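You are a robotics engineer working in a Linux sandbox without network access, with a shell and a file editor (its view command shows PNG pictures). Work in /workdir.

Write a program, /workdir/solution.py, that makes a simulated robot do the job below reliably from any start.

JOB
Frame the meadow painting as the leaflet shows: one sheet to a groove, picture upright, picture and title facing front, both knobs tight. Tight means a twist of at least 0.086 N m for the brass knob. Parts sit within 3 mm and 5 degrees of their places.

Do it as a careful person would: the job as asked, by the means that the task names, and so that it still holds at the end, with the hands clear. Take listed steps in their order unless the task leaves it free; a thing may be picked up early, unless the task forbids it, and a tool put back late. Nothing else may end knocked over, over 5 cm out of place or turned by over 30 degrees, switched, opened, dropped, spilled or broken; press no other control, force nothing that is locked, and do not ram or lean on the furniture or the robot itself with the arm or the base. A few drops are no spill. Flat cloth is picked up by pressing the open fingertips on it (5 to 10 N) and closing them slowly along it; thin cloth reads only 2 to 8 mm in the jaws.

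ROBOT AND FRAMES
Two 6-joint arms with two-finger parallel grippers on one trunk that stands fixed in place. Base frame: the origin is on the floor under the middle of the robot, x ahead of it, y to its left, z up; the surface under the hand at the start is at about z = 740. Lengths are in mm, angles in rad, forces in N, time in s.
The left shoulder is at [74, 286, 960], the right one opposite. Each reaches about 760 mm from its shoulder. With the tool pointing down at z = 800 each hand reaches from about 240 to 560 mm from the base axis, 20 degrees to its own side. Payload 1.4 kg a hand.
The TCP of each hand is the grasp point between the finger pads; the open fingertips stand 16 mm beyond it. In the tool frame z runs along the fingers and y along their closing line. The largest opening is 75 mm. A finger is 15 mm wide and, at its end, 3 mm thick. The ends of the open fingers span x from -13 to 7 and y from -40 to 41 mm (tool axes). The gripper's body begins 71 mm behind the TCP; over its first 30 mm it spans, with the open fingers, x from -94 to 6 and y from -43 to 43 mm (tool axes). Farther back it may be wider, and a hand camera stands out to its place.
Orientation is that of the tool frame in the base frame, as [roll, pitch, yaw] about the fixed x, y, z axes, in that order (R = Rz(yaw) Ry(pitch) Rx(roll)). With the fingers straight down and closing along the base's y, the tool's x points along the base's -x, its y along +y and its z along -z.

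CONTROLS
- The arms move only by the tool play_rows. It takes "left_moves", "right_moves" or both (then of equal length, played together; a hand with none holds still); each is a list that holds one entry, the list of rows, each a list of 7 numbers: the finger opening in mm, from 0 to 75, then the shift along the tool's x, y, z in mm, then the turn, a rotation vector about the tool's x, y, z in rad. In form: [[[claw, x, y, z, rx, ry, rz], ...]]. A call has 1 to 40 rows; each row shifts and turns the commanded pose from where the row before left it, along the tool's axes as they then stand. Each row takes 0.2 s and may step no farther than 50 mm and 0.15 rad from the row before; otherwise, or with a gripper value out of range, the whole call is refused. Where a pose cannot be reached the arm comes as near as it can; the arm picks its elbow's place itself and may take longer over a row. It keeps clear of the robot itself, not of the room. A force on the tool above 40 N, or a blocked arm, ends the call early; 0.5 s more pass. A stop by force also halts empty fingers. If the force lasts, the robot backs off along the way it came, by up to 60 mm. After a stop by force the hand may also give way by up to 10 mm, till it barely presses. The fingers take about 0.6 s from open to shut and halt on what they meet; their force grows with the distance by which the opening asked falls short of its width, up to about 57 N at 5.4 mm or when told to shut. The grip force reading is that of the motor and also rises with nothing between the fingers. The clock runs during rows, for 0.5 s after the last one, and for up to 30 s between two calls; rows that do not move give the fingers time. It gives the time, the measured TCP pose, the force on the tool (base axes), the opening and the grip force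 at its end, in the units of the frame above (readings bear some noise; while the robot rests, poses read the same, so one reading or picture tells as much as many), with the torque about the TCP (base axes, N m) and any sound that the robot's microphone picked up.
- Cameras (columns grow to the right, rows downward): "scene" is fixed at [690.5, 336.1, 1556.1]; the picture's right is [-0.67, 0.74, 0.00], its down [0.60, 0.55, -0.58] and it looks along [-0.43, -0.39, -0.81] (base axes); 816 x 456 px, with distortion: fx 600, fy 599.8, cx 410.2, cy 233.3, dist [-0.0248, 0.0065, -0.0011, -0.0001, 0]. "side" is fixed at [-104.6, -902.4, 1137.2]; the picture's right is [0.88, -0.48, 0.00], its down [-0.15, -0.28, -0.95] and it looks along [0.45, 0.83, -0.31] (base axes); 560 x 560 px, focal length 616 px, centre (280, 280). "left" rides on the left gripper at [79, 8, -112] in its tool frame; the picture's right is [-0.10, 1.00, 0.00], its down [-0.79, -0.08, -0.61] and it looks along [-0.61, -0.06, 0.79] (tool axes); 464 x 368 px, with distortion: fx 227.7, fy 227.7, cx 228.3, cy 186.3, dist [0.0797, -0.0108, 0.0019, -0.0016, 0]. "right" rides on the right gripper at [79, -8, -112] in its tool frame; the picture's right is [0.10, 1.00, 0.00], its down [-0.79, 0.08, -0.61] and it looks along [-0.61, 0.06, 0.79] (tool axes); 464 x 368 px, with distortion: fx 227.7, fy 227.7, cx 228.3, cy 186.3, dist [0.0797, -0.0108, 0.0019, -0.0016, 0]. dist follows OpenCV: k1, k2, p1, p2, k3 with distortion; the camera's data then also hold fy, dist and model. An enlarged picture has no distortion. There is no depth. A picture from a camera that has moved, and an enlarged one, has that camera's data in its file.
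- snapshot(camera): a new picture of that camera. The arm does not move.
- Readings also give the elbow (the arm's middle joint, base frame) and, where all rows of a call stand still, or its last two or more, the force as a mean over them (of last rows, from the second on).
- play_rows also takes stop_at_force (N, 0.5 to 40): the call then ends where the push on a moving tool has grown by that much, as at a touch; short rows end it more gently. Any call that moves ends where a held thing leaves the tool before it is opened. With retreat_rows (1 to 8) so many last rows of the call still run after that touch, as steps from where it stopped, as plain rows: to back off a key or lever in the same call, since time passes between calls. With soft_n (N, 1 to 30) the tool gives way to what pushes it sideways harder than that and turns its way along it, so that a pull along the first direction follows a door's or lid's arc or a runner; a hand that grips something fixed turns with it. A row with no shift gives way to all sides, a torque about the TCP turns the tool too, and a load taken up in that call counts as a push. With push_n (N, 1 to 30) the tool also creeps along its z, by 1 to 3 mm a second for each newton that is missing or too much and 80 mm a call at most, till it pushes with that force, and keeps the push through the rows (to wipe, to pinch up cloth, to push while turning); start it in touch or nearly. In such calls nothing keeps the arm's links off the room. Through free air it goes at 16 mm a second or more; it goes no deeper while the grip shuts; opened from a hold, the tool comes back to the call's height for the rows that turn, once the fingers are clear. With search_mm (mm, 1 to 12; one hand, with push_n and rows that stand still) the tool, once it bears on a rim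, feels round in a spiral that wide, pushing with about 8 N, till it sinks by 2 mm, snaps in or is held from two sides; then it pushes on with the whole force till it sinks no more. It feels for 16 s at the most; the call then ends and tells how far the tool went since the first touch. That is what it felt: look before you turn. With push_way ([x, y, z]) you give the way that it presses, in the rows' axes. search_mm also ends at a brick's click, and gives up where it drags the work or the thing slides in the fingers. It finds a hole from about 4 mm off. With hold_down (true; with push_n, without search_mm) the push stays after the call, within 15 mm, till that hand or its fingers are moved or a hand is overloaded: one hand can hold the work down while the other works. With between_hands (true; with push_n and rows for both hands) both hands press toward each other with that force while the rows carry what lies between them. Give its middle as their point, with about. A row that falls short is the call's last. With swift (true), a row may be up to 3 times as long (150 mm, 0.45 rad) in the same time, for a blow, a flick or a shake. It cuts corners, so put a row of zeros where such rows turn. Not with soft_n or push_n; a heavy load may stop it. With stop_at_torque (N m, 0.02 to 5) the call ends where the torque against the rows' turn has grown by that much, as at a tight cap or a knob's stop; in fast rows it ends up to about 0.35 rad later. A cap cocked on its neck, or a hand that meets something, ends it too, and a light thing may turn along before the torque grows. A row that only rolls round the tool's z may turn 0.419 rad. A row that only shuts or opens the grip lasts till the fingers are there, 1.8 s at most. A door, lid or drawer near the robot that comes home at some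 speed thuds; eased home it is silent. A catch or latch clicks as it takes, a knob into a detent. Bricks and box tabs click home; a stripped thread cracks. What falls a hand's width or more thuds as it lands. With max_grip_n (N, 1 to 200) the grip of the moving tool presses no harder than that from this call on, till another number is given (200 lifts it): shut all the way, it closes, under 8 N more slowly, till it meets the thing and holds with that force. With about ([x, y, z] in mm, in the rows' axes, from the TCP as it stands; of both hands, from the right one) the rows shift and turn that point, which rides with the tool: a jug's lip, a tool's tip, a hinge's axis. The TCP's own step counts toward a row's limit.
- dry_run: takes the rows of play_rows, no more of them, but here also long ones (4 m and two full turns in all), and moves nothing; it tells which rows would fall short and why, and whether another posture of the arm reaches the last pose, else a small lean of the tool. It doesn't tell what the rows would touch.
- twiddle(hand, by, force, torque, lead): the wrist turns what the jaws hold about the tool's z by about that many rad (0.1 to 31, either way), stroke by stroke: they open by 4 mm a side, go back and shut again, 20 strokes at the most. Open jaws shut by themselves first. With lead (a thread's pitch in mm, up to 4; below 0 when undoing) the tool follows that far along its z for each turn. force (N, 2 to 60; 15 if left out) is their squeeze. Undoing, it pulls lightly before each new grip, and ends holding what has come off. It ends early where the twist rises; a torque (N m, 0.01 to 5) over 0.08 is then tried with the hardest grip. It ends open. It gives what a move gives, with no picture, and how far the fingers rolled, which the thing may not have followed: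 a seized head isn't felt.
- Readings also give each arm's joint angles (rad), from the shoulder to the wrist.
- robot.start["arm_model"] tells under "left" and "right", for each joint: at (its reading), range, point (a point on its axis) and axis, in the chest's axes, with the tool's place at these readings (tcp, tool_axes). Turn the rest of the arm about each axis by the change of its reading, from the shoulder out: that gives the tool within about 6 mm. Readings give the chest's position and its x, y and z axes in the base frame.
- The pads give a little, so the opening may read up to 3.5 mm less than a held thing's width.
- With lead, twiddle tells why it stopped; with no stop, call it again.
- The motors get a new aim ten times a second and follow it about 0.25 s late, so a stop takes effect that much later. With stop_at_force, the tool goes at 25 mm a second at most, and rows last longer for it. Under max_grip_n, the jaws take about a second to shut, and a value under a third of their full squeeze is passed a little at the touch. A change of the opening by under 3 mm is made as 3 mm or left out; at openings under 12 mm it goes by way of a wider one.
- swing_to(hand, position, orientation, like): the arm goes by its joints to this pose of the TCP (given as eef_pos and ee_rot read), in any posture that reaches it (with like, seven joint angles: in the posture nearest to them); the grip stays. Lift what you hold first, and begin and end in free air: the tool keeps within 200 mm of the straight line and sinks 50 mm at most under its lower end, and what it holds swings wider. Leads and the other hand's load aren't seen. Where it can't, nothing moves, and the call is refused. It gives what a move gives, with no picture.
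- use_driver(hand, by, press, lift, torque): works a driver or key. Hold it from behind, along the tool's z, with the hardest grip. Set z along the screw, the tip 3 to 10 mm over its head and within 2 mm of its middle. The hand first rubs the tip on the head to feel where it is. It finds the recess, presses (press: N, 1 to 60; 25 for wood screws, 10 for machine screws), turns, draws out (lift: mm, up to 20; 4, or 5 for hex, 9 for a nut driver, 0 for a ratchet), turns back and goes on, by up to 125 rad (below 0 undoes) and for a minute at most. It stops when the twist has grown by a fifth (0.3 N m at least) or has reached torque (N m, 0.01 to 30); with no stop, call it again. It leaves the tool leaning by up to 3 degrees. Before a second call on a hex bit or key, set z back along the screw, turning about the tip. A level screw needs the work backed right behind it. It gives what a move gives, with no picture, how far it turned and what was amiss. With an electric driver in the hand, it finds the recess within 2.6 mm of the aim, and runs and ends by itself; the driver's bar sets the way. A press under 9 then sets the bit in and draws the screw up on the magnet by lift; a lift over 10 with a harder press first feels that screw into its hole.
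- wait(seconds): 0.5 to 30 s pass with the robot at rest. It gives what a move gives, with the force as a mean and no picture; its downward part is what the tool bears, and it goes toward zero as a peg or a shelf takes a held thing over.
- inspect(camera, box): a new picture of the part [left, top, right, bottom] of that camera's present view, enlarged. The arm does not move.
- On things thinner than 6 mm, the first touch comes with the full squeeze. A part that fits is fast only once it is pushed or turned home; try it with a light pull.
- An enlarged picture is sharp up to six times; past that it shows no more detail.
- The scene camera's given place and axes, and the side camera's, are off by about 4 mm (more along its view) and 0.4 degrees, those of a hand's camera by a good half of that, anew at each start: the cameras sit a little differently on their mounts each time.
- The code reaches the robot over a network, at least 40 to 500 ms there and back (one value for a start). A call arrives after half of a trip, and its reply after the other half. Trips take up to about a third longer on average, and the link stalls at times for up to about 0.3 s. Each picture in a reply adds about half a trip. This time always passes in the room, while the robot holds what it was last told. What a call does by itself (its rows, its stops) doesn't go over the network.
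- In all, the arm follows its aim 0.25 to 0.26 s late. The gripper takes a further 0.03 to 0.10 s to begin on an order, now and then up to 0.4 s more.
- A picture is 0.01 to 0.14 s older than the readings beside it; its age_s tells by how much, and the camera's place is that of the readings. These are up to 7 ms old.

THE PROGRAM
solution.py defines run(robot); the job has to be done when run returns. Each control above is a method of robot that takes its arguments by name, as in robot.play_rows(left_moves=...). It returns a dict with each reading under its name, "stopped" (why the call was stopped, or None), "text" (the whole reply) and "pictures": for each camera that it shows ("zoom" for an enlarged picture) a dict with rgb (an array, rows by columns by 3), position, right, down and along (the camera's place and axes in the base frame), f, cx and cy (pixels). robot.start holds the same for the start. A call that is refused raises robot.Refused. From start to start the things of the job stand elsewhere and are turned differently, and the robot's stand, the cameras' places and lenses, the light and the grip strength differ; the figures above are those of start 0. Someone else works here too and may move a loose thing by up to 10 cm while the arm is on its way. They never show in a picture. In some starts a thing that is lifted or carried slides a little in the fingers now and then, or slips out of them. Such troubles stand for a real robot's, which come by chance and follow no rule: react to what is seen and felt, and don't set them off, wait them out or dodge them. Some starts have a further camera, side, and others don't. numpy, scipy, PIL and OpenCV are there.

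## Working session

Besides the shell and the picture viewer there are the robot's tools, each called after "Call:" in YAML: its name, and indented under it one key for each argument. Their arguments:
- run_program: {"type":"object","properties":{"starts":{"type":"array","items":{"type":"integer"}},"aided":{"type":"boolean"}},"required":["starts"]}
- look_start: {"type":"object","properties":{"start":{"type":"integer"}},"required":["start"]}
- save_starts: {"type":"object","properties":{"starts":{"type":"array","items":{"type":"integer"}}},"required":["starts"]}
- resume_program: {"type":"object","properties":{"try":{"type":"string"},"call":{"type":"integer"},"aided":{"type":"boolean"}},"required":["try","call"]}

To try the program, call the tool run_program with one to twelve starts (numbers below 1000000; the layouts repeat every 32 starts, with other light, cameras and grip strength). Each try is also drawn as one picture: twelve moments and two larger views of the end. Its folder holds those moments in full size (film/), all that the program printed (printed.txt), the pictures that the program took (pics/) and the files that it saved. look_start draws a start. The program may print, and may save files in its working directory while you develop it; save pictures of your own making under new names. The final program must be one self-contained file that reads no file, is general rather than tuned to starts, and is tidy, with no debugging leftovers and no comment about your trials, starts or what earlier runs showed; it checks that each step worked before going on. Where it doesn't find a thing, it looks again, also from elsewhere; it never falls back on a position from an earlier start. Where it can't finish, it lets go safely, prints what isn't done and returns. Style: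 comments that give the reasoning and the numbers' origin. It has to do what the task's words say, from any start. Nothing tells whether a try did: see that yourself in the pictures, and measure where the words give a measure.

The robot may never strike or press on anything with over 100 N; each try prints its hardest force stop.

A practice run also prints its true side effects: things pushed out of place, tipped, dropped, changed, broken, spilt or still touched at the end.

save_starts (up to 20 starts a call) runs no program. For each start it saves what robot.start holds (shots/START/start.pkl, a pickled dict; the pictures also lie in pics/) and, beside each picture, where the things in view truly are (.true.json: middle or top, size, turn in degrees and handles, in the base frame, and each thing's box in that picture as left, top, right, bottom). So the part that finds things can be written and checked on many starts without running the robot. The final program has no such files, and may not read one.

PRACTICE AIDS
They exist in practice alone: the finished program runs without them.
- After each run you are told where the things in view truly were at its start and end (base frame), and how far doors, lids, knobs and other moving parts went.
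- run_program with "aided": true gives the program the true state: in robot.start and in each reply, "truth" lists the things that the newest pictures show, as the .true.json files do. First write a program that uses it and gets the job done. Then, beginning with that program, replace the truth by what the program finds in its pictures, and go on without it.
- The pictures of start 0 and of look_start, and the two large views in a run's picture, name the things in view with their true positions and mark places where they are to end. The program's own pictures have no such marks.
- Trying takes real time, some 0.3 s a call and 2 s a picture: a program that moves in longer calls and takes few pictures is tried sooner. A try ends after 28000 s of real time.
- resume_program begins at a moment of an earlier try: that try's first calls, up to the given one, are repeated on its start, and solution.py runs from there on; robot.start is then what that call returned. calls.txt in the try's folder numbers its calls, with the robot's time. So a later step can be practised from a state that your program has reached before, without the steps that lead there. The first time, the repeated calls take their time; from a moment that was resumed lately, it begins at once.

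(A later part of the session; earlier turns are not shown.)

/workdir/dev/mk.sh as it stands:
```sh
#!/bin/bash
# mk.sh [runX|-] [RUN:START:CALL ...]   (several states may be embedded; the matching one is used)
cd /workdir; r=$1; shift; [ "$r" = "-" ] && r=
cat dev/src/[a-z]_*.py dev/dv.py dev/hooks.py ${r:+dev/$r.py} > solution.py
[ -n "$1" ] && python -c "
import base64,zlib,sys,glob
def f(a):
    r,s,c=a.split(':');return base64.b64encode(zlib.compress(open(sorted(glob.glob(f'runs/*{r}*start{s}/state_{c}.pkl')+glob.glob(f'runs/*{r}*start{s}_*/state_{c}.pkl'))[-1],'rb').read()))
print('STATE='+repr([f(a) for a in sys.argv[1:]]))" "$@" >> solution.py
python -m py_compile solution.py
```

```bash
cd /workdir; . dev/env; dev/mk.sh - ; cat dev/hooks.py; cat dev/src/z_run.py; cat dev/src/i_job.py
```

```text
# dev logging by wrapping methods
import builtins
_LOG=[None,0,0]
def log(*a):
    if _LOG[0] is None: _LOG[0]=open('trace.txt','w')
    builtins.print(*[f'{x:.2f}' if isinstance(x,float) else vec(x) if isinstance(x,np.ndarray) else x for x in a],file=_LOG[0],flush=True)
def save_fit(fit,tag):
    _LOG[1]+=1;cv2.imwrite(f'L{_LOG[1]:03d}.jpg',fit_image(fit,tag)[...,::-1],[1,85])
    log(f'  L{_LOG[1]:03d}',tag,show(fit))
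def hook(cls,name,before=None,after=None):
    if not hasattr(cls,name): return
    old=getattr(cls,name)
    def new(self,*a,**k):
        if before: before(self,*a,**k)
        r=old(self,*a,**k)
        if after: after(self,r,*a,**k)
        return r
    setattr(cls,name,new)
def brief(x): return x.hand if isinstance(x,Arm) else x if isinstance(x,(str,int,float)) else ('tool'+vec(six(x.tools[0]).round().astype(int)) if isinstance(x,Grasps) and len(x.tools)==1 else '')
_TR={};_NOW={}
TNAME={'foot':'frame foot','board':'frame parts board','rack':'sheet rack','leaflet':'frame leaflet',**dict.fromkeys(POSTS,'frame upright'),**dict.fromkeys(KNOBS,'brass knob')}
TMID={'foot':(0,0,-11),'bottom rail':(0,0,5),'top rail':(0,0,10),'title block':(0,0,4),**dict.fromkeys(POSTS,(0,3,84.5)),**dict.fromkeys(KNOBS,(0,0,10.8)),**dict.fromkeys(SHEETS,(0,0,74))}
def _truth(ts):
    for t in ts:
        old=_TR.setdefault(t['name'],[]);c=np.array(t['centre'])
        if old and min(np.linalg.norm(c-o) for o in old)>3 and t['name'] in('frame foot','sheet rack','frame parts board','frame leaflet'): log('  MOVED',t['name'],c,t['yaw'],t['tilt'],f'c{_LOG[2]}')
        if not old or min(np.linalg.norm(c-o) for o in old)>3: old.append(c)
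    for n in {t['name'] for t in ts}:
        new=[t for t in ts if t['name']==n]
        _NOW[n]=new+[t for t in _NOW.get(n,[]) if n in('frame upright','brass knob') and len(new)<2 and np.linalg.norm(np.subtract(t['centre'],new[0]['centre']))>30][:1]
def truth_of(W,name):
    c=carry(W.pose(name),TMID.get(name,(SHAPES[name].corners.min(0)+SHAPES[name].corners.max(0))/2));ts=_NOW.get(TNAME.get(name,name))
    return c,ts and min(ts,key=lambda t:np.linalg.norm(c-t['centre']))
def truth_err(W,name,base='foot'):
    (c,t),(c0,t0)=truth_of(W,name),truth_of(W,base)
    if not(t and t0): return ''
    return f"err{vec(((c-t['centre'])-(c0-t0['centre']))@W.pose('foot')[:3,:3])} tilt{lean(W.pose(name)):.0f}/{t['tilt']}"
class Counter:
    def __init__(s,r): s._r=r;s.start=r.start;s.Refused=r.Refused
    def __getattr__(s,n):
        f=getattr(s._r,n)
        def g(*a,**k):
            _LOG[2]+=1;r=f(*a,**k)
            if r.get('stopped'): log('  STOP',r['stopped'])
            for key in r:
                if 'sound' in key or 'hear' in key: log('  SOUND',r[key])
            if any(w in r.get('text','') for w in('thud','click','crack')): log('  SOUND',r['text'][-120:].replace('\n',' '))
            _truth(r.get('truth') or [])
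            return r
        return g
_view=Worker.view
def _view2(s,camera,lens,names,eye=None):
    v=_view(s,camera,lens,names,eye);v.how=(camera,list(names),eye,{h:(a.joints,a.slack) for h,a in s.arms.items()});return v
Worker.view=_view2
def _match(s,fit,views,doubts):
    save_fit(fit,'+'.join(v.how[0][:2] for v in views))
    pics=[dict(how=v.how,png=cv2.imencode('.png',v.picture.rgb)[1],f=v.picture.f,middle=v.picture.middle,pose=v.picture.pose) for v in views]
    pickle.dump((get_state(s),doubts,pics,_NOW),open(f'L{_LOG[1]:03d}.pkl','wb'))
hook(Worker,'match',after=_match)
hook(Worker,'settle',after=lambda s,r,arm,pose,tol,point=(0,0,0),run_up=(),rounds=0:log('  settle',tol,carry(pose,point)-carry(arm.pose(),point),'trim',arm.trim,f'c{_LOG[2]}'))
hook(Worker,'sight',after=lambda s,r,arm,*a:log('  sight',arm.hand,*[f"{x[2]}{vec(six(inv(arm.pose()@arm.camera())@s.pose(x[2])@x[3]))}" for x in r]))
def _flaws(s,r,*a):
    for a in s.arms.values(): log('flaws',a.hand,a.flaws[0]/DEG,a.flaws[3,:3],a.flaws[3,3:]/DEG,a.flaws[4,:3])
    log('bases',*[six(s.pose(n))[[0,1,5]] for n in('foot','board','rack')])
hook(Worker,'survey',after=_flaws)
for _n in ('take','hand_over','set_down','fit_part','insert','thread','let_go','park','screw','draw_foot','locate','withdraw','retreat','fetch_early','press','wiggle','finish'):
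    hook(Fitter,_n,before=(lambda n:lambda s,*a,**k:log(n,*[brief(x) for x in (*a,*k.values())],f'c{_LOG[2]}'))(_n))
hook(Bench,'path',after=lambda s,r,arm,goal:r is None and log('  nopath',arm.hand,s.clearance(arm,np.array([arm.joints,goal]),s.tool_balls(arm),company=s.company(s.other(arm)))))
def _at(s,name):
    T=inv(s.site(name)@SEATS[name])@s.pose(name)
    return six(T@(FLIP if name.endswith('rail') and abs(heading(T))>90 else np.eye(4)))
hook(Fitter,'measure',after=lambda s,r,arm,name:log('    at',sh(name),_at(s,name),truth_err(s,name),f'c{_LOG[2]}'))
hook(Fitter,'check',after=lambda s,r,name:log('    sits',sh(name),_at(s,name),truth_err(s,name),f'c{_LOG[2]}'))
hook(Fitter,'lag',after=lambda s,r,arm,*a:log('  lag',float(r),arm.pose()[:3,3]-arm.pose(arm.goal)[:3,3],s.reply[arm.hand+'_contact_force']))
hook(Fitter,'close_on',after=lambda s,r,arm,name,g:log('  width',s.reply[arm.hand+'_gripper_width'],'of',g.widths[0],s.reply[arm.hand+'_grip_force'],six(s.poses[name]@g.tools[0])))
def load_state(robot,blob):
    import base64,zlib
    ds=[pickle.loads(zlib.decompress(base64.b64decode(b))) for b in blob]
    d,n=min(ds,key=lambda e:sum(np.abs(np.array(robot.start[h+'_joint angles'])[JOINTS]-e[0]['arms'][h]['joints']).sum() for h in HANDS));_LOG[2]=n
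    W=set_state(d,robot)
    if 'lenses' not in d:
        W.lenses={}
        for c in('scene','side','left','right'):
            try: W.lenses[c]=Lens(robot.snapshot(camera=c)['pictures'][c])
            except robot.Refused: pass
        W.fixed=[c for c in W.lenses if c not in HANDS];W.overview()
    return W
def save_state(W,tag):
    pickle.dump((get_state(W),_LOG[2]),open(f'state_{_LOG[2]}.pkl','wb'));log('STATE',tag,'call',_LOG[2],f'cpu{time.process_time():.0f}')
hook(Fitter,'knob_gap',after=lambda s,r,arm,name:log('    gap',float(r),truth_err(s,name,'top rail')))
hook(Fitter,'above',after=lambda s,r,*a:log('  above',float(r)))
def _tq(s,r,arm,*a,**k):
    if arm.claw==0 and not s.things(arm.hand) and abs(arm.opening-17)<4: log('    tq',s.reply[arm.hand+'_grip_force'],s.reply[arm.hand+'_ft_torque'][2])
hook(Worker,'glide',after=_tq)
hook(Fitter,'bring',before=lambda s,name:save_state(s,name))
def _err(s,name):
    c,t=truth_of(s,name);P=s.pose(name)
    return f"{c.round()} h{heading(P):.0f} lean{lean(P):.0f} truth {t and (t['centre'],t['yaw']+90,t['tilt'])}"
hook(Seeker,'confirm',after=lambda s,r,name,pose:log('  confirm',name,r,six(pose.astype(float)).round(),'->',_err(s,name),s.holder[name],f'c{_LOG[2]}'))
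hook(Seeker,'suspects',after=lambda s,r,name,middle,ov:r and log('  suspects',middle[:2].round(),*[f"{l:.2f}@{p[0,3]:.0f},{p[1,3]:.0f}" for l,p in r[:3]]))
hook(Worker,'survey',before=lambda s:[log('scan',n,_err(s,n)) for n in LARGE])
hook(Seeker,'overview',after=lambda s,r:log('  slab',six(s.poses['slab']),'foot-truth',truth_of(s,'foot')[1] and truth_of(s,'foot')[0]-truth_of(s,'foot')[1]['centre']))
_solve=Fit.solve
def _solve2(self,*a):
    f=_solve(self,*a)
    if sys._getframe(1).f_code.co_name=='confirm':
        n=f.bodies[0];_CF.append(f);log('    rival',f"{f.count[n]}/{f.support(n):.2f} s{f.score():.1f}",six(f[n]).round())
    return f
Fit.solve=_solve2;_CF=[]
def _cf(s,r,name,pose):
    if _CF: f=max(_CF,key=Fit.score);_match(s,f,f.views,{name:spread(3,5)});_CF.clear()
hook(Seeker,'confirm',after=_cf)
def print(*a): log('TROUBLE' if str(a[0]).startswith('Trouble') else 'PRINT',*a,f'c{_LOG[2]}')
Fitter.persist.__kwdefaults__['tries']=5
_run=run
def run(robot):
    import traceback,builtins
    R=Counter(robot);_truth(robot.start.get('truth') or [])
    try:
        if 'STATE' in globals() and robot.start['time_s']>1: dev_resume(load_state(R,STATE))
        else: dev_main(R)
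    except Exception as e: log('FAILED',*traceback.format_exc().split('\n')[-9:]);builtins.print('crash',repr(e)[:150])
    log('END',f'c{_LOG[2]}',f'cpu{time.process_time():.0f}')
def dev_main(R): _run(R)
def dev_resume(W):
    for name in SEATS:
        if W.holder[name]!='foot' or name in KNOBS and W.poses[name][2,3]>TOP_Z+1: W.persist(W.bring,name)
    for a in W.arms.values(): W.finish(a)
    print(W.undone())


def run(robot):
    fitter = Fitter(robot)
    for stage in (fitter.work, *(functools.partial(fitter.finish, arm) for arm in fitter.arms.values())):
        try:
            stage()
        except (Trouble, robot.Refused) as trouble:
            print(f"Giving up: {trouble}.")
    print(f"Not done: {', '.join(fitter.undone())}." if fitter.undone() else "The painting is framed.")


# ---------------------------------------------------------------------------
# Taking, handing over and fitting the parts
# ---------------------------------------------------------------------------

AWAY = shift(z=-BACK_OFF)
# The play of the parts in the frame. An upright has 0.4 mm in its mortise, and tilts at a touch.
PLAY = {**dict.fromkeys(POSTS, spread((0.3, 0.3, 0.15), (0.6, 0.5, 1))), "bottom rail": spread(0.3, 0.2),
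        "top rail": spread((1, 1, 0.3), (0.3, 0.5, 0.5))}
# How far from its seat a part may be when it has been let go.
LEEWAY = {**dict.fromkeys(SEATS, spread((1, 1, 1.5), 0.7)), "bottom rail": spread((1.5, 0.5, 1.5), (0.5, 6, 0.7)),
          **dict.fromkeys(SHEETS, spread((0.4, 0.6, 4), (0.7, 0.2, 0.3)))}
TIGHT = 0.086  # N m
# On a knob the pads slip at 0.0055 N m for each newton of grip: the light grip gives 0.07 N m, the first firm one 0.2.
LIGHT_GRIP, FIRM_GRIPS = 12, [36] * 8 + [45] * 4 + [200] * 4


def vagueness(information):
    """The doubt in mm that this information leaves about some spots. Their height matters least."""
    return np.sqrt(np.einsum("sii,i->s", np.linalg.inv(information + np.eye(3) / 3 ** 2), [1, 1, 0.25]).mean())


def around(points, reach):
    return np.concatenate([points + corner for corner in itertools.product((-reach, reach), repeat=3)])


class Fitter(Seeker):

    def __init__(self, robot):
        super().__init__(robot)
        self.tight = set()  # the knobs that have been tightened

    def hold(self, name):
        """The present hold on a part, as a list of one grasp."""
        return Grasps(inv(self.poses[name]), self.grasp[name].widths, 0, self.grasp[name].fits)

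    def slide(self, name):
        """The doubt about a held part: flat pads let it slide along them and turn about their closing line."""
        hold = inv(self.poses[name])
        turns, zero = hold[:3, :3], np.zeros((3, 3))
        adjoint = np.block([[turns, np.cross(np.eye(3), hold[:3, 3]) @ turns], [zero, turns]])
        return adjoint @ spread((1.5, 0.4, 1.5), (0.3, 1.3, 0.4))

    def loose(self, name):
        """The doubts about a part that is not in a hand, and about what it stands on."""
        holder = self.holder[name]
        if holder is None:
            return {name: lying(2.5, 1) if name == "foot" else spread(2, 2)}
        if name in SHEETS:
            # The fingers set a sheet upright as they shut, so its lean does not matter.
            return {holder: lying(2, 0.6)}
        return {name: PLAY[name] if name in POSTS else lying(2, 2), holder: lying(2, 0.6)}

    def take(self, arm, name, grasp):
        tool, width = grasp.tools[0], grasp.widths[0]
        start = self.pose(name) @ tool
        self.make_way(arm, [start @ AWAY, start, shift(z=LIFT) @ start])
        self.set_claw(arm, open_width(name, width))
        self.travel(arm, arm.solve(start @ AWAY)[0])
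        holder, focus = self.holder[name], around(carry(self.pose(name), SHAPES[name].corners), 20)
        self.look([arm.hand], self.loose(name), focus, self.family(holder) if holder else ())
        self.close_on(arm, name, grasp)
        if name != "foot":
            arm.trail = [shift(z=LIFT) @ arm.pose(arm.goal)]
            self.glide(arm, *arm.trail, stride=5)

    def close_on(self, arm, name, grasp):
        target = self.pose(name) @ grasp.tools[0]
        self.settle(arm, target @ shift(z=-0.8 * BACK_OFF), 1.5, run_up=[target @ AWAY])
        self.settle(arm, target, 1.0, rounds=3)
        pose = self.pose(name)
        self.set_claw(arm, 0, max_grip_n=200)
        if not self.grips(arm, grasp):
            self.lost |= set() if self.holder[name] in HANDS else set(self.loose(name))
            raise Trouble(f"the {arm.hand} hand missed the {name}")
        # The pads centre the part between them and turn its faces their way.
        tool = grasp.tools[0]
        off = untwist(inv(arm.pose()) @ pose @ tool) * (1, 0, 1, 0, 1, 0)
        face = Y if name in KNOBS else tool[:3, 1].round() @ tool[:3, :3]
        self.put(name, twist(off) @ shift(z=16) @ frame(rot(np.cross(face, Y))) @ shift(z=-16) @ inv(tool), arm.hand)
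        self.grasp[name], arm.trail = grasp, []

    def let_go(self, arm, name, holder, room=75):
        pose, width = self.pose(name), self.grasp[name].widths[0]
        self.set_claw(arm, min(open_width(name, width), width + room))
        self.put(name, pose if holder is None else inv(self.pose(holder)) @ pose, holder)
        self.back_off(arm)

    def back_off(self, arm):
        arm.trail, arm.ahead = [arm.pose(arm.goal) @ AWAY], []
        self.glide(arm, *arm.trail, stride=6)

    def hand_over(self, giver, name, grasp, pose):
        taker = self.other(giver)
        self.travel(giver, giver.solve(pose @ inv(self.poses[name]))[0])
        self.set_claw(taker, open_width(name, grasp.widths[0]))
        self.travel(taker, taker.solve(self.pose(name) @ grasp.tools[0] @ AWAY)[0])
        self.look(HANDS, {name: self.slide(name), giver.hand: HAND_DOUBT})
        width = self.grasp[name].widths[0]
        self.close_on(taker, name, grasp)
        self.set_claw(giver, open_width(name, width))
        self.back_off(giver)

    # Fitting -----------------------------------------------------------------

    def site(self, name, side=0):
        """The foot's pose. For what goes on the uprights, it is turned and shifted as their tops are, or one side's."""
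        foot, seat = self.pose("foot"), SEATS[name]
        if not seat[2, 3]:
            return foot
        side = np.sign(seat[1, 3]) or side
        tops = np.array([carry(self.poses[post], (0, 0, seat[2, 3] + DEPTHS[name])) for post in POSTS])
        middle, across = (1 - side, 1 + side) @ tops / 2, np.arctan2(*(tops[1] - tops[0])[:2]) / DEG
        return foot @ level(*middle[:2], 0, -across) @ shift(-FRAME_X, -side * POST_Y)

    def framework(self, name, doubt):
        """This doubt about a part, and the doubts about the foot and the other wooden parts on it."""
        for post in set(POSTS) & set(self.things("foot")):
            # Left alone an upright settles, so what was last seen of its tilt only counts in part.
            self.poses[post] = blend(SEATS[post], self.poses[post], 0.6)
        others = [part for part in self.things("foot") if part in PLAY and part != name]
< truncated lines 262-394 >
...     mouth = shift(z=DEPTHS[name]) @ SEATS[name]
        self.thread(arm, name, mouth, mouth, SHEET_WIDTH)
        tips = carry(self.tools(name, way[-1]), [(-6, 0, 16), (6, 0, 16)])[:, 2].min()
        # However the sheet sits in the fingers, their tips stop just above the sheets that are in.
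        end = shift(z=FOOT_Z + RAIL_FLOOR + SHEET_HEIGHT + 3.5 - tips) @ way[-1]
        self.steer(arm, name, shift(z=-30) @ mouth, end, stride=7)

    def fit_rail(self, arm, name, way):
        corners = carry(way[1], SHAPES[name].corners)
        lead = corners[corners[:, 0].argmax()]
        gate = shift(FRAME_X - 16, 0, lead[2]) @ turn(Y, -90)
        self.thread(arm, name, shift(FRAME_X - 16 - lead[0]) @ way[1], gate, RAIL_LENGTH)
        self.steer(arm, name, way[1], shift(z=12) @ way[-1], stride=3)
        self.aim_at(arm, name, shift(z=12) @ way[-1], shift(z=5) @ way[-1], (0, 0, -RAIL_TENON))
        self.steer(arm, name, shift(z=-1) @ way[-1])
        self.set_claw(arm, open_width(name, 32))
        # The front finger follows the rail up to where its front face belongs, which pushes the tenon into the slot.
        tool = inv(self.pose("foot")) @ arm.pose()
        tip = min(carry(tool, [(0, side * arm.opening / 2, 16) for side in (-1, 1)]), key=lambda tip: tip[0])
        self.glide(arm, *(self.pose("foot") @ shift(x, 0, 7 - tip[2]) @ tool for x in (2, FRAME_X - 14 - tip[0])), stride=1.5)

    def fit_part(self, arm, name):
        way = ways(name)[self.fitting(arm, name, self.hold(name))[:, 0].argmax()]
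        tools = self.tools(name, way)
        tools = np.r_[tools, tools[-1:] @ AWAY]
        self.make_way(arm, tools)
        self.travel(arm, arm.solve(tools[0])[0])
        arm.ahead = arm.solve(tools)
        self.measure(arm, name)
        (self.fit_sheet if name in SHEETS else self.fit_rail if name == "bottom rail" else self.insert)(arm, name, way)
        self.let_go(arm, name, "foot", 14)
        self.check(name)

    def check(self, name):
        """See how a part sits that should now be in its seat."""
        self.poses[name] = shift(z=THREAD * (name in KNOBS)) @ SEATS[name]
        focus = around(carry(self.pose(name), SHAPES[name].corners), 12)
        self.look(self.lenses, self.framework(name, LEEWAY[name]), focus)

    def press(self, name):
        """Press a part home with shut fingertips: from 7 mm past its seat, the soft arm does so with about 4 N."""
        way = np.array([shift(z=z) @ SEATS[name] for z in (-7, 0, max(self.above(name), 0) + 10)])
        ease, arm, push = self.choose(PRESSES[name], {arm: self.ease(arm, name, self.pose("foot") @ way[1:], PRESSES[name])
                                                      for arm in self.arms.values()})
        if ease <= 0:
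            raise Trouble(f"no hand can press the {name} home")
        end, _, start = self.pose("foot") @ way @ push.tools[0]
        self.make_way(arm, [start @ AWAY, start, end])
        self.set_claw(arm, 0)
        self.travel(arm, arm.solve(start @ AWAY)[0])
        self.look([arm.hand], {"foot": lying(1.2, 0.4)}, beside=POSTS)
        end, _, start = self.pose("foot") @ way @ push.tools[0]
        self.settle(arm, start, 1)
        self.glide(arm, end, stride=3)
        self.retreat(arm)
        self.set_claw(arm, 40)
        self.check(name)

    # The knobs ---------------------------------------------------------------

    def knob_gap(self, arm, name):
        """Look at a knob on its stud; how far it stands above the top rail."""
        doubts = {name: spread((0.3, 0.3, 1), (0.5, 0.5, 0)), "foot": lying(2, 0.7)}
        self.look([arm.hand], doubts, carry(self.pose(name), 3 * BEADS[name]), ["top rail"])
        return self.poses[name][2, 3] - self.poses["top rail"][2, 3] - TOP_HEIGHT

    def screw(self, name):
        """Run a knob down with a grip so light that it slips at the stop; then tighten it with a firmer one."""
        length, arm, grasp = self.stroke(name)
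        if length < 40:
            raise Trouble(f"no hand can turn the {name}")
        wide = open_width(name, grasp.widths[0])

        def tool(degrees):
            # Toward the end the fingertips stay up, clear of the rail.
            spot = shift(*self.poses[name][:2, 3], max(self.poses[name][2, 3] - 0.5, TOP_Z + 2))
            return self.pose("foot") @ spot @ turn(Z, -degrees) @ grasp.tools[0]

        def swing(start, end):
            self.glide(arm, *map(tool, np.linspace(start, end, int(abs(end - start) / 7) + 2)[1:]), rest=0)

        def centre():
            gap = self.knob_gap(arm, name)
            self.settle(arm, tool(0), 1.2)
            return gap

        def work(grip, ends):
            """Turn on to each of these angles with this grip, or with none; the mean torque read at them."""
            if grip:
                self.set_claw(arm, 0, max_grip_n=grip)
                if not self.grips(arm, grasp):
                    raise Trouble(f"the {arm.hand} hand missed the {name}")
            torques = []
            for start, end in zip((0, *ends), ends):
                swing(start, end)
                torques.append(self.reply[arm.hand + "_ft_torque"][2])
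            self.set_claw(arm, wide)
            swing(ends[-1], 0)
            return np.mean(torques)

        self.make_way(arm, [tool(0) @ AWAY, *map(tool, range(0, length + 1, 30))])
        self.set_claw(arm, wide)
        self.travel(arm, arm.solve(tool(0) @ AWAY)[0])
        self.knob_gap(arm, name)
        self.settle(arm, tool(0) @ shift(z=-15), 1.2)
        self.settle(arm, tool(0), 1.2)
        gaps = [np.inf, centre()]
        # The gap is seen to about 0.4 mm, so a small one that no longer shrinks also means that the knob is down.
        while gaps[-1] > 0.35 and not gaps[-2] - 0.25 < gaps[-1] < 1.2:
            if len(gaps) > 12:
                raise Trouble(f"the {name} does not run down")
            for _ in range(int(min(gaps[-1] + 0.2, 1.2) / PITCH * 360 / length) + 1):
                work(LIGHT_GRIP, [length])
            gaps.append(centre())
        # Short strokes, since this twist is nearly enough to turn the frame. The joints' friction is taken off it.
        ends, twists = range(7, 43, 7), [0.0]
        friction = work(0, ends)
        for grip in FIRM_GRIPS:
            twists.append(work(grip, ends) - friction)
            if min(twists[-2:]) > TIGHT + 0.03:
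                self.tight.add(name)
                return self.back_off(arm)
            centre()
        raise Trouble(f"the {name} does not get tight")

    # Making ready ------------------------------------------------------------

    def foot_goal(self):
        """The place nearest to the handiest one that the foot can slide to, clear of all things."""
        foot, others = self.pose("foot"), [name for name in self.known() if self.holder[name] is None and name != "foot"]

        def room(poses):
            beads = carry(poses, BEADS["foot"])
            return np.array([SHAPES[name].gap(carry(inv(self.pose(name)), beads)).min(axis=-1) for name in others])

        goals = [level(x, foot[1, 3] + y, FOOT_Z, angle)
                 for x in range(380, 560, 10) for y in range(-40, 41, 10) for angle in range(-12, 13, 4)]
        need = np.minimum(room(foot[None]) - 1, 14)  # it ends up to 6 mm from where it is sent
        for goal in sorted(goals, key=lambda goal: unhandy(goal) + apart(goal, foot)[0] / 200):
            if (room(np.array([blend(foot, goal, part) for part in (1, 0.8, 0.6, 0.4, 0.2)])) > need).all():
                return goal
        return foot

    def draw_foot(self):
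        """Slide the foot to a handier place, lifted just enough to take most of its weight."""
        goal = self.foot_goal()
        if unhandy(self.pose("foot")) < max(unhandy(goal) + 0.5, 1):
            return
        way = [shift(z=2) @ blend(self.pose("foot"), goal, part) for part in (0, 0.25, 0.5, 0.75, 1)]
        eases = {arm: np.minimum(self.taking(arm, "foot"), self.ease(arm, "foot", way, GRASPS["foot"])) for arm in self.arms.values()}
        ease, arm, grasp = self.choose(GRASPS["foot"], eases)
        if ease <= 0:
            return
        self.take(arm, "foot", grasp)
        hold = inv(self.poses["foot"])
        # Under the foot's weight the hand sags by about 6 mm, and friction holds it back by about as much.
        beyond = shift(*5 * unit(goal[:3, 3] - self.pose("foot")[:3, 3])) @ goal @ hold
        self.glide(arm, shift(z=10) @ arm.pose(arm.goal), shift(z=10) @ beyond, beyond, stride=4)
        self.leave_foot(arm)
        self.look([arm.hand], {"foot": lying(3, 2)})

    def leave_foot(self, arm):
        self.relax(arm)
        self.let_go(arm, "foot", None)
        self.put("foot", level(*self.pose("foot")[:2, 3], FOOT_Z, heading(self.pose("foot"))))

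    def fetch_early(self, name):
        """Stand a part at a handier place if it could not be taken well once the frame is up."""
        if self.holder[name] not in HANDS:
            later = self.finished(name).first_hold(name)[0]
            if later > GOOD - 0.15:
                return
            plans = [(*self.stopover(name, arm, GRASPS[name], self.taking(arm, name)), arm) for arm in self.arms.values()]
            ease, hold, _, arm = max(plans, key=lambda plan: plan[0])
            if ease <= max(later, 0):
                return
            self.take(arm, name, hold)
        arm = self.arms[self.holder[name]]
        ease, _, pose = self.stopover(name, arm, self.hold(name), np.ones(1))
        if ease <= 0:
            raise Trouble(f"there is no place for the {name}")
        self.set_down(arm, name, pose)

    def set_down(self, arm, name, pose):
        tool = pose @ inv(self.poses[name])
        self.make_way(arm, [shift(z=LIFT) @ tool, tool, tool @ AWAY])
        self.travel(arm, arm.solve(shift(z=LIFT) @ tool)[0])
        self.look([arm.hand], {name: self.slide(name)})
        tool = pose @ inv(self.poses[name])
        self.settle(arm, shift(z=5) @ tool, 1)
        self.glide(arm, shift(z=-1.5) @ tool, stride=2)
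        self.let_go(arm, name, None)
        self.put(name, pose)
        self.locate(name)  # it may have toppled

    # The whole job -----------------------------------------------------------

    def seated(self, name):
        """Whether a part was last seen in its place; a knob may still be at the top of its thread."""
        if self.holder.get(name) != "foot" or name in self.lost:
            return False
        if name in KNOBS:
            return np.linalg.norm(self.poses[name][:3, 3] - SEATS[name][:3, 3]) < THREAD + 2
        far, angle = np.min([apart(self.poses[name], way) for way in (SEATS[name], SEATS[name] @ FLIP)[:1 + name.endswith("rail")]], axis=0)
        # The top rail goes along with the uprights' tilt.
        return far < (5 if name == "top rail" else 2.2) and angle < 3.5

    def bring(self, name):
        """Get a part into its place, changing the grip on the way as often as it takes."""
        for _ in range(8):
            if self.seated(name):
                return self.screw(name) if name in KNOBS else None
            if self.holder[name] == "foot" and name in PRESSES:
                self.press(name)
            elif self.holder[name] not in HANDS:
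                ease, arm, grasp = self.first_hold(name)
                if ease <= 0:
                    raise Trouble(f"there is no way to take the {name}")
                self.take(arm, name, grasp)
            else:
                self.pass_on(self.arms[self.holder[name]], name)
        raise Trouble(f"the {name} does not stay in its place")

    def pass_on(self, arm, name):
        """Fit a held part if that is easy from this hold, else hand it over or set it down."""
        hold = self.hold(name)
        direct = self.fitting(arm, name, hold).max()
        plans = [(direct + 0.15, functools.partial(self.fit_part, arm, name))]
        for change, enough in self.changes(name, bool(hold.fits[0]) or name in SMALL):
            # Anything but a plain hand-over takes two more grips, so it has to be clearly needed.
            if max(ease for ease, _ in plans) < min(enough, GOOD - 0.15 * (change != self.meeting)):
                ease, _, *plan = change(name, arm, hold, np.ones(1))
                step = self.set_down if change == self.stopover else self.hand_over
                plans.append((ease, functools.partial(step, arm, name, *plan)))
        ease, step = max(plans, key=lambda plan: plan[0])
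        if ease <= 0:
            raise Trouble(f"there is no way to fit the {name}")
        step()

    def withdraw(self, arm):
        """Back a hand out of whatever it was doing."""
        if "foot" in self.things(arm.hand):
            self.leave_foot(arm)
        for held in self.things(arm.hand):
            if arm.claw > 0:
                self.let_go(arm, held, None)
        self.retreat(arm)

    def persist(self, step, *arguments, tries=10):
        """Do a step, once all things are found. After a mishap, get the hands clear and begin it anew."""
        for self.failures in range(tries):
            try:
                for arm in self.arms.values() if self.failures else ():
                    self.withdraw(arm)
                for name in SHAPES:  # the large things come first
                    if name in self.lost:
                        self.locate(name)
                return step(*arguments)
            except (Trouble, self.robot.Refused) as trouble:
                print(f"Trouble: {trouble}.")
        raise Trouble(f"{tries} tries at one step have failed")

    def work(self):
        self.explore()
        self.persist(self.draw_foot)
        self.persist(self.fetch_early, "title block")
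        for name in SEATS:
            self.persist(self.bring, name)

    def undone(self):
        return [name for name in SEATS if not self.seated(name) or name in KNOBS and name not in self.tight]

    def put_away(self, arm, name):
        """Stand a held part back where it is kept, or else on any free spot."""
        hold = self.hold(name)
        free = [self.pose(holder) @ pose for holder, pose in self.berths(name) if holder != "foot"]
        pose = next((pose for pose in free if self.taking(arm, name, pose, hold)[0] > 0 and self.room_for(name, pose)), None)
        pose = self.stopover(name, arm, hold, np.ones(1))[2] if pose is None else pose
        if pose is None:
            raise Trouble(f"there is no place for the {name}")
        self.set_down(arm, name, pose)

    def finish(self, arm):
        """Leave a hand empty and clear of everything."""
        self.withdraw(arm)
        for name in self.things(arm.hand):
            self.put_away(arm, name)
        self.park(arm)


def unhandy(foot):
    """How far a pose of the foot is from where both hands reach all of the frame; up to 1 is good enough."""
    x, y = foot[:2, 3]
    return max((432 - x) / 14, (x - 432) / 30) + max(abs(y) - 60, 0) / 150 + abs(heading(foot)) / 14
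```

```bash
cd /workdir; cat dev/src/g_worker.py
```

```text
# ---------------------------------------------------------------------------
# Moving and looking
# ---------------------------------------------------------------------------

HAND_DOUBT = spread(1.1, 0.2)  # twice what the fitted flaws typically leave of a hand's error
FIXED_DOUBT = spread((2, 2, 3), 0.1)  # and what is left of a fixed camera's, once it is set right
DOWN = turn(Y, 180)
PARKED = {"left": shift(235, 400, 1015) @ DOWN, "right": shift(235, -430, 1015) @ DOWN}


def lying(mm, degrees):
    """The doubt about a thing that stands on the table."""
    return spread((mm, mm, 0), (0, 0, degrees))


class Worker(Bench):
    """The bench together with the robot that works on it."""

    def __init__(self, robot):
        super().__init__(robot.start)
        self.robot, self.reply = robot, robot.start
        self.lenses = {camera: Lens(data) for camera, data in robot.start["pictures"].items()}
        self.fixed = [camera for camera in self.lenses if camera not in HANDS]
        self.grasp = {}  # with which each part was last taken
        self.failures = 0  # of the present step

    def note(self, reply):
        self.reply = reply
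        for hand, arm in self.arms.items():
            arm.joints, arm.opening = arm.inverse(arm.reading(reply))[0], round(reply[hand + "_gripper_width"])

    def play(self, arm, aims, **limits):
        """Command these poses, a row each."""
        for first in range(0, len(aims), 40):
            rows, reached = [], arm.aim
            for aim in aims[first:first + 40]:
                # The robot rounds a row to 0.1 mm and 0.01 degrees; counting on from that keeps it from adding up.
                step = untwist(inv(reached) @ aim)
                rows.append([float(arm.claw), *step[:3].round(1).tolist(), *((step[3:] / DEG).round(2) * DEG).tolist()])
                reached = reached @ twist(np.array(rows[-1][1:]))
            self.note(self.robot.play_rows(**{arm.hand + "_moves": [rows]}, **limits))
            arm.aim = reached
            stopped = self.reply["stopped"] or apart(arm.aim, arm.reading(self.reply))[0] > 30 and "it fell short"
            if stopped:
                arm.aim, arm.goal, arm.trim = arm.reading(self.reply), arm.joints, np.zeros(3)
            for each in self.arms.values():
                for name in self.things(each.hand):
                    if each.claw == 0 and not self.grips(each, self.grasp[name]):
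                        self.put(name, shift(*self.pose(name)[:2, 3], TABLE_Z) @ rests(SHAPES[name])[0])
                        self.lost.add(name)
                        raise Trouble(f"the {name} slipped out of the {each.hand} hand")
            if stopped:
                raise Trouble(f"the {arm.hand} hand was stopped: {stopped}")

    def grips(self, arm, grasp):
        """Whether the opening suits this grasp. The pads give by up to 3.5 mm, on a sheet by 1 mm."""
        return max(grasp.widths[0] - 4.5, 0.5) < self.reply[arm.hand + "_gripper_width"] < grasp.widths[0] + 2.5

    def follow(self, arm, postures, stride=32.0, rest=2):
        """Go through the postures in rows of `stride` mm at most, and of 0.13 rad, which is near the limit.

        The arm creeps on by up to a millimetre after a move, so the readings only hold after some rows of rest.
        """
        way = [arm.inverse(arm.aim)[0]]
        for posture in postures:
            fine = arm.forward(np.linspace(way[-1], posture, 9))
            steps = untwist(inv(fine[:-1]) @ fine[1:]) * 8
            rows = max(np.linalg.norm(steps[:, :3], axis=1).max() / stride,
                       np.linalg.norm(steps[:, 3:], axis=1).max() / min(0.13, stride / 100))
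            way += list(np.linspace(way[-1], posture, int(rows) + 2)[1:])
        self.play(arm, arm.forward(np.array(way[1:] + way[-1:] * rest)))

    def glide(self, arm, *poses, stride=10.0, strain=0.0, rest=2):
        """Take the tool along straight lines through these true poses, with the joints commanded on by the strain."""
        way = [arm.pose(arm.goal)]
        for pose in poses:
            far, angle = apart(way[-1], pose)
            count = int(max(far / stride, angle / 7.2)) + 1
            way += [blend(way[-1], pose, (k + 1) / count) for k in range(count)]
        postures = arm.solve(shift(*arm.trim) @ np.array(way[1:]))
        if arm.room(postures).min() < -0.02:
            raise Trouble(f"the {arm.hand} hand cannot reach there")
        arm.goal = arm.solve(poses[-1])[0]
        self.follow(arm, postures + strain, 1.5 * stride, rest)
        for pose in poses:
            loop = [k for k, old in enumerate(arm.trail) if max(apart(old, pose)) < 2]
            arm.trail = arm.trail[:loop[0] + 1] if loop else arm.trail + [pose]

    def retreat(self, arm):
        """Back out by the way that the hand came in."""
        if arm.claw == 0 and arm.opening > 0 and not self.things(arm.hand):
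            self.set_claw(arm, min(arm.opening + 8, 75))
        trail, arm.trail, arm.ahead, arm.goal, arm.trim = arm.trail[::-1], [], [], arm.joints, np.zeros(3)
        self.glide(arm, arm.pose(), *trail, stride=5)

    def settle(self, arm, pose, tolerance, point=(0, 0, 0), run_up=(), rounds=5):
        """Glide to the pose and trim the command till the readings put that point of the tool where it belongs.

        Friction holds the joints back by up to 2 mm against the way they go, so a run-up in the direction of the
        move that follows makes the trim hold good for that move.
        """
        miss = np.zeros(3)
        for _ in range(rounds):
            # The joints stick and slip by about a millimetre, so the whole miss would overshoot.
            arm.trim = np.clip(arm.trim + 0.7 * miss, -10, 10)
            self.glide(arm, *run_up, pose, stride=4)
            miss = carry(pose, point) - carry(arm.pose(), point)
            if np.linalg.norm(miss * (1, 1, 0.5)) < tolerance:  # height matters least
                return
            if np.linalg.norm(miss + arm.trim) > 13:
                raise Trouble(f"something is in the way of the {arm.hand} hand")

    def relax(self, arm):
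        """Command the hand to where it is, so that it no longer presses."""
        arm.trim = np.zeros(3)
        self.glide(arm, arm.pose(), stride=4)

    def go(self, arm, posture):
        """Go to a posture round all things, if there is a way."""
        route = self.path(arm, posture)
        if route is not None:
            arm.slack, arm.trim, arm.goal, arm.trail, arm.ahead = np.eye(4), np.zeros(3), posture, [], []
            # The arm trails its command and would cut corners, so it rests for a row at each.
            self.follow(arm, np.repeat(route[1:], 2, axis=0))
            arm.trail = [arm.pose(posture)]
        return route is not None

    def park(self, arm):
        home = arm.inverse(PARKED[arm.hand])[0]
        return np.abs(home - arm.joints).max() < 0.05 or self.go(arm, home)

    def travel(self, arm, posture):
        """Go to a posture. The other hand is sent home if it is in the way."""
        if not (self.go(arm, posture) or (self.park(self.other(arm)) and self.go(arm, posture))):
            raise Trouble(f"no free way for the {arm.hand} hand")

    def make_way(self, arm, tools):
        """Send the other hand home if it is near any of these poses of the tool."""
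        other = self.other(arm)
        postures = arm.solve(np.array(tools))
        if arm.room(postures).min() < 0:
            raise Trouble(f"the {arm.hand} hand cannot reach there")
        middles, radii = self.company(arm, postures)
        if (between(middles, *self.company(other)) - radii).min() < 25:
            self.park(other)

    def set_claw(self, arm, opening, **limits):
        arm.claw = opening
        self.play(arm, [arm.aim, arm.aim], **limits)

    # Looking -----------------------------------------------------------------

    def lens(self, camera):
        arm = self.arms.get(camera)
        return self.lenses[camera].at(arm.pose() @ arm.camera()) if arm else self.lenses[camera]

    def picture(self, camera, focus=None):
        """A new picture with its true pose, enlarged on the points of the focus if they fill little of it."""
        lens = self.lens(camera)
        pixels = np.array([(0, 0), lens.size]) if focus is None else lens.pixels(carry(inv(lens.pose), focus))
        low, high = np.clip(pixels.min(axis=0) - 8, 0, lens.size), np.clip(pixels.max(axis=0) + 8, 0, lens.size)
        # Past four times, the edges are wider than the fit's reach.
        half = lens.size * np.clip(((high - low) / lens.size).max(), 0.25, 1) / 2
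        middle = np.clip((low + high) / 2, half, lens.size - half)
        if half[0] < 0.42 * lens.size[0]:
            box = [int(edge) for edge in (*(middle - half), *(middle + half))]
            picture = Picture(self.robot.inspect(camera=camera, box=box)["pictures"]["zoom"])
        else:
            picture = Picture(self.robot.snapshot(camera=camera)["pictures"][camera])
        picture.pose = lens.pose
        return picture

    def links(self, name):
        """The chain of a thing or a hand for a view. An arm may slip between views, so each keeps its present pose."""
        chain = self.chain(name)
        return [self.arms[chain[0]].pose(), *chain] if chain[0] in HANDS else chain

    def view(self, camera, lens, names, eye=None):
        """The view of these things through a lens. Unless its chain is given, a hand's camera rides on the hand."""
        eye = eye or ([*self.links(camera), self.arms[camera].camera()] if camera in HANDS else [lens.pose, camera])
        screens = [(SHAPES[name], self.links(name)) for name in self.holder if name not in names]
        for hand, arm in self.arms.items():
            if hand == camera:
                screens.append((hand_shape(arm.opening), eye + [inv(arm.camera())]))
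            else:
                middles, radii = arm.balls(arm.joints[None], hand_balls(arm.opening)[-6:])
                screens.append((Balls(middles[0], radii), []))
                screens.append((hand_shape(arm.opening), self.links(hand) if self.things(hand) else [arm.pose()]))
        return View(lens, eye, {name: (SHAPES[name], self.links(name)) for name in names}, screens)

    def all_poses(self):
        """The poses that the chains name; for a hand, that is its error."""
        return {**self.poses, **dict.fromkeys(HANDS, np.eye(4))}

    def attempt(self, views, doubts):
        """A fit that is yet to be solved, in which the views' cameras are in doubt as well."""
        eyes = {link: FIXED_DOUBT if link in self.fixed else HAND_DOUBT
                for view in views for link in view.camera if isinstance(link, str)}
        return Fit({**dict.fromkeys(eyes, np.eye(4)), **self.all_poses()}, {**eyes, **doubts}, views)

    def match(self, views, doubts):
        """Fit the views' bodies, of which the first is the one that matters most."""
        name, *around = views[0].bodies
        fit = self.attempt(views, doubts).solve(name)
        if fit.support(name) > 0.72 and not fit.misses(*around):
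            return fit
        # Things slip and get pushed, so they are also sought farther off; that needs clearly better evidence.
        wider = Fit(fit.prior, {thing: (5 if thing == name else 3.5) * doubt for thing, doubt in fit.free.items()}, views)
        return wider if wider.solve(name).score() > fit.score() + 8 else fit

    def believe(self, fit):
        """Take over the fitted poses, unless the first body, or the others as a whole, are not there."""
        first, *others = fit.bodies
        # A wooden part that has turned or slid along itself still shows half of its edges; so does one in bad light.
        missing = [first] * fit.misses(first, share=0.45 if self.failures % 2 or first in FAINT else 0.62)
        missing += others[:fit.misses(*others)]
        if missing:
            self.lost |= {name for name in missing if self.holder[name] not in HANDS}
            raise Trouble(f"the {missing[-1]} is not where it should be")
        for name in fit.free:
            if name in HANDS:
                arm = self.arms[name]
                arm.slack = rigid(arm.pose() @ fit[name] @ inv(arm.pose()) @ arm.slack)
            elif name in self.poses:
                self.poses[name] = fit[name]

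    def look(self, cameras, doubts, focus=None, beside=()):
        """Correct the doubted things' poses by those cameras that show the first of them, or else by the fixed ones."""
        names = [name for name in dict.fromkeys([*doubts, *beside]) if name in SHAPES]

        def shows(camera):
            view = self.view(camera, self.lens(camera), names[:1], [self.lens(camera).pose])
            view.trace(self.all_poses(), 2)
            return len(view.seen) >= 15

        cameras = list(filter(shows, cameras)) or list(filter(shows, self.fixed))
        if cameras:
            self.believe(self.match([self.view(camera, self.picture(camera, focus), names) for camera in cameras], doubts))

    def watch(self, arm, target, cost, limit=np.inf):
        """Take the arm's camera to look at the target from where the cost, a function of its lens, is low."""
        joints, cameras = self.lookouts(arm, target, (170, 400))
        efforts = np.linalg.norm((joints - arm.joints) * LEVERS, axis=1) / 4000
        efforts += np.linalg.norm(target - cameras[:, :3, 3], axis=1) / 400
        pick = np.argsort(efforts + self.random.random(len(efforts)))[:90]
        costs = {k: cost(self.lenses[arm.hand].at(cameras[k])) for k in pick}
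        best = sorted((k for k in pick if costs[k] < limit), key=lambda k: costs[k] + efforts[k])
        return any(self.go(arm, joints[k]) for k in best[:5])

    # Finding the arms' flaws -------------------------------------------------

    def survey(self, views=9):
        """Look at the three large things from postures that differ as much as they can, and fit the flaws to that."""
        bases, sightings = ("foot", "board", "rack"), []
        for arm in self.arms.values():
            choice = np.concatenate([self.lookouts(arm, self.pose(base)[:3, 3], (210, 380))[0] for base in bases])
            been = [arm.joints]
            while len(been) <= views and len(choice):
                novelty = cdist(choice, been).min(axis=1)
                # The first looks stay close to home, while little is known.
                pick = novelty.argmin() if len(been) == 1 else np.argsort(-novelty)[len(choice) // (4 * len(been))]
                posture, choice = choice[pick], np.delete(choice, pick, axis=0)
                if not self.go(arm, posture):
                    continue
                been.append(posture)
                sightings += self.sight(arm, bases, spread(9, 3) if sum(s[0] is arm for s in sightings) < 6 else spread(3, 1))
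                self.fit_flaws(bases, sightings)
            self.park(arm)
        return all(sum(s[0] is arm for s in sightings) >= 6 for arm in self.arms.values())

    def family(self, base):
        """A thing and the parts on it that show firm edges; the sheets lean in their slots."""
        return [base] + [name for name in self.things(base) if name not in SHEETS]

    def sight(self, arm, bases, doubt):
        """For each large thing in a new picture: arm, joints, its name, the camera's pose from it, and that pose's weight."""
        picture, sightings = self.picture(arm.hand), []
        view = self.view(arm.hand, picture, [name for base in bases for name in self.family(base)])
        whole = Fit(self.all_poses(), {arm.hand: doubt, **dict.fromkeys(bases, lying(2, 0.7))}, [view]).solve()
        for base in bases:
            views = [self.view(arm.hand, picture, self.family(base))]
            fit = Fit(whole.poses(), {arm.hand: spread(5, 1.5)}, views).refine(views, self.family(base))
            if sum(fit.count.values()) > 45 and fit.support(base) > 0.4:
                covariance = fit.root(arm.hand) @ fit.root(arm.hand).T + spread(0.3, 0.07) ** 2
                sightings.append((arm, arm.joints, base, inv(fit[base]) @ arm.pose() @ fit[arm.hand] @ arm.camera(),
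                                  np.linalg.inv(np.linalg.cholesky(covariance))))
        return sightings

    def fit_flaws(self, bases, sightings):
        """Least squares on both arms' flaws and the places of the large things."""
        if not sightings:
            return
        size, loose = FLAWS.size, lying(8, 3)[:, [0, 1, 5]]

        def unpack(z):
            flaws = {hand: FLAWS + FLAW_SPREAD * z[k * size:(k + 1) * size].reshape(FLAWS.shape) for k, hand in enumerate(HANDS)}
            return flaws, {base: self.poses[base] @ twist(loose @ part) for base, part in zip(bases, z[2 * size:].reshape(-1, 3))}

        def misses(z):
            (flaws, poses), found = unpack(z), [z]
            for hand, arm in self.arms.items():
                mine = [s[1:] for s in sightings if s[0] is arm]
                if mine:
                    joints, names, cameras, weights = zip(*mine)
                    seen = np.array([poses[name] for name in names]) @ np.array(cameras) @ inv(arm.eye @ twist(flaws[hand][4]))
                    miss = np.einsum("nij,nj->ni", weights, untwist(inv(seen) @ arm.model(np.array(joints), flaws[hand])))
                    # A wrong sighting, or one of a thing that was moved, loses its say.
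                    found.append((miss / (1 + (miss ** 2).sum(axis=1, keepdims=True) / 15) ** 0.35).ravel())
            return np.concatenate(found)

        known = [np.divide(arm.flaws - FLAWS, FLAW_SPREAD, out=np.zeros_like(FLAWS), where=FLAW_SPREAD > 0) for arm in self.arms.values()]
        flaws, poses = unpack(least_squares(misses, np.r_[np.ravel(known), np.zeros(3 * len(bases))], max_nfev=12).x)
        self.poses.update(poses)
        for hand, arm in self.arms.items():
            arm.flaws = flaws[hand]
```

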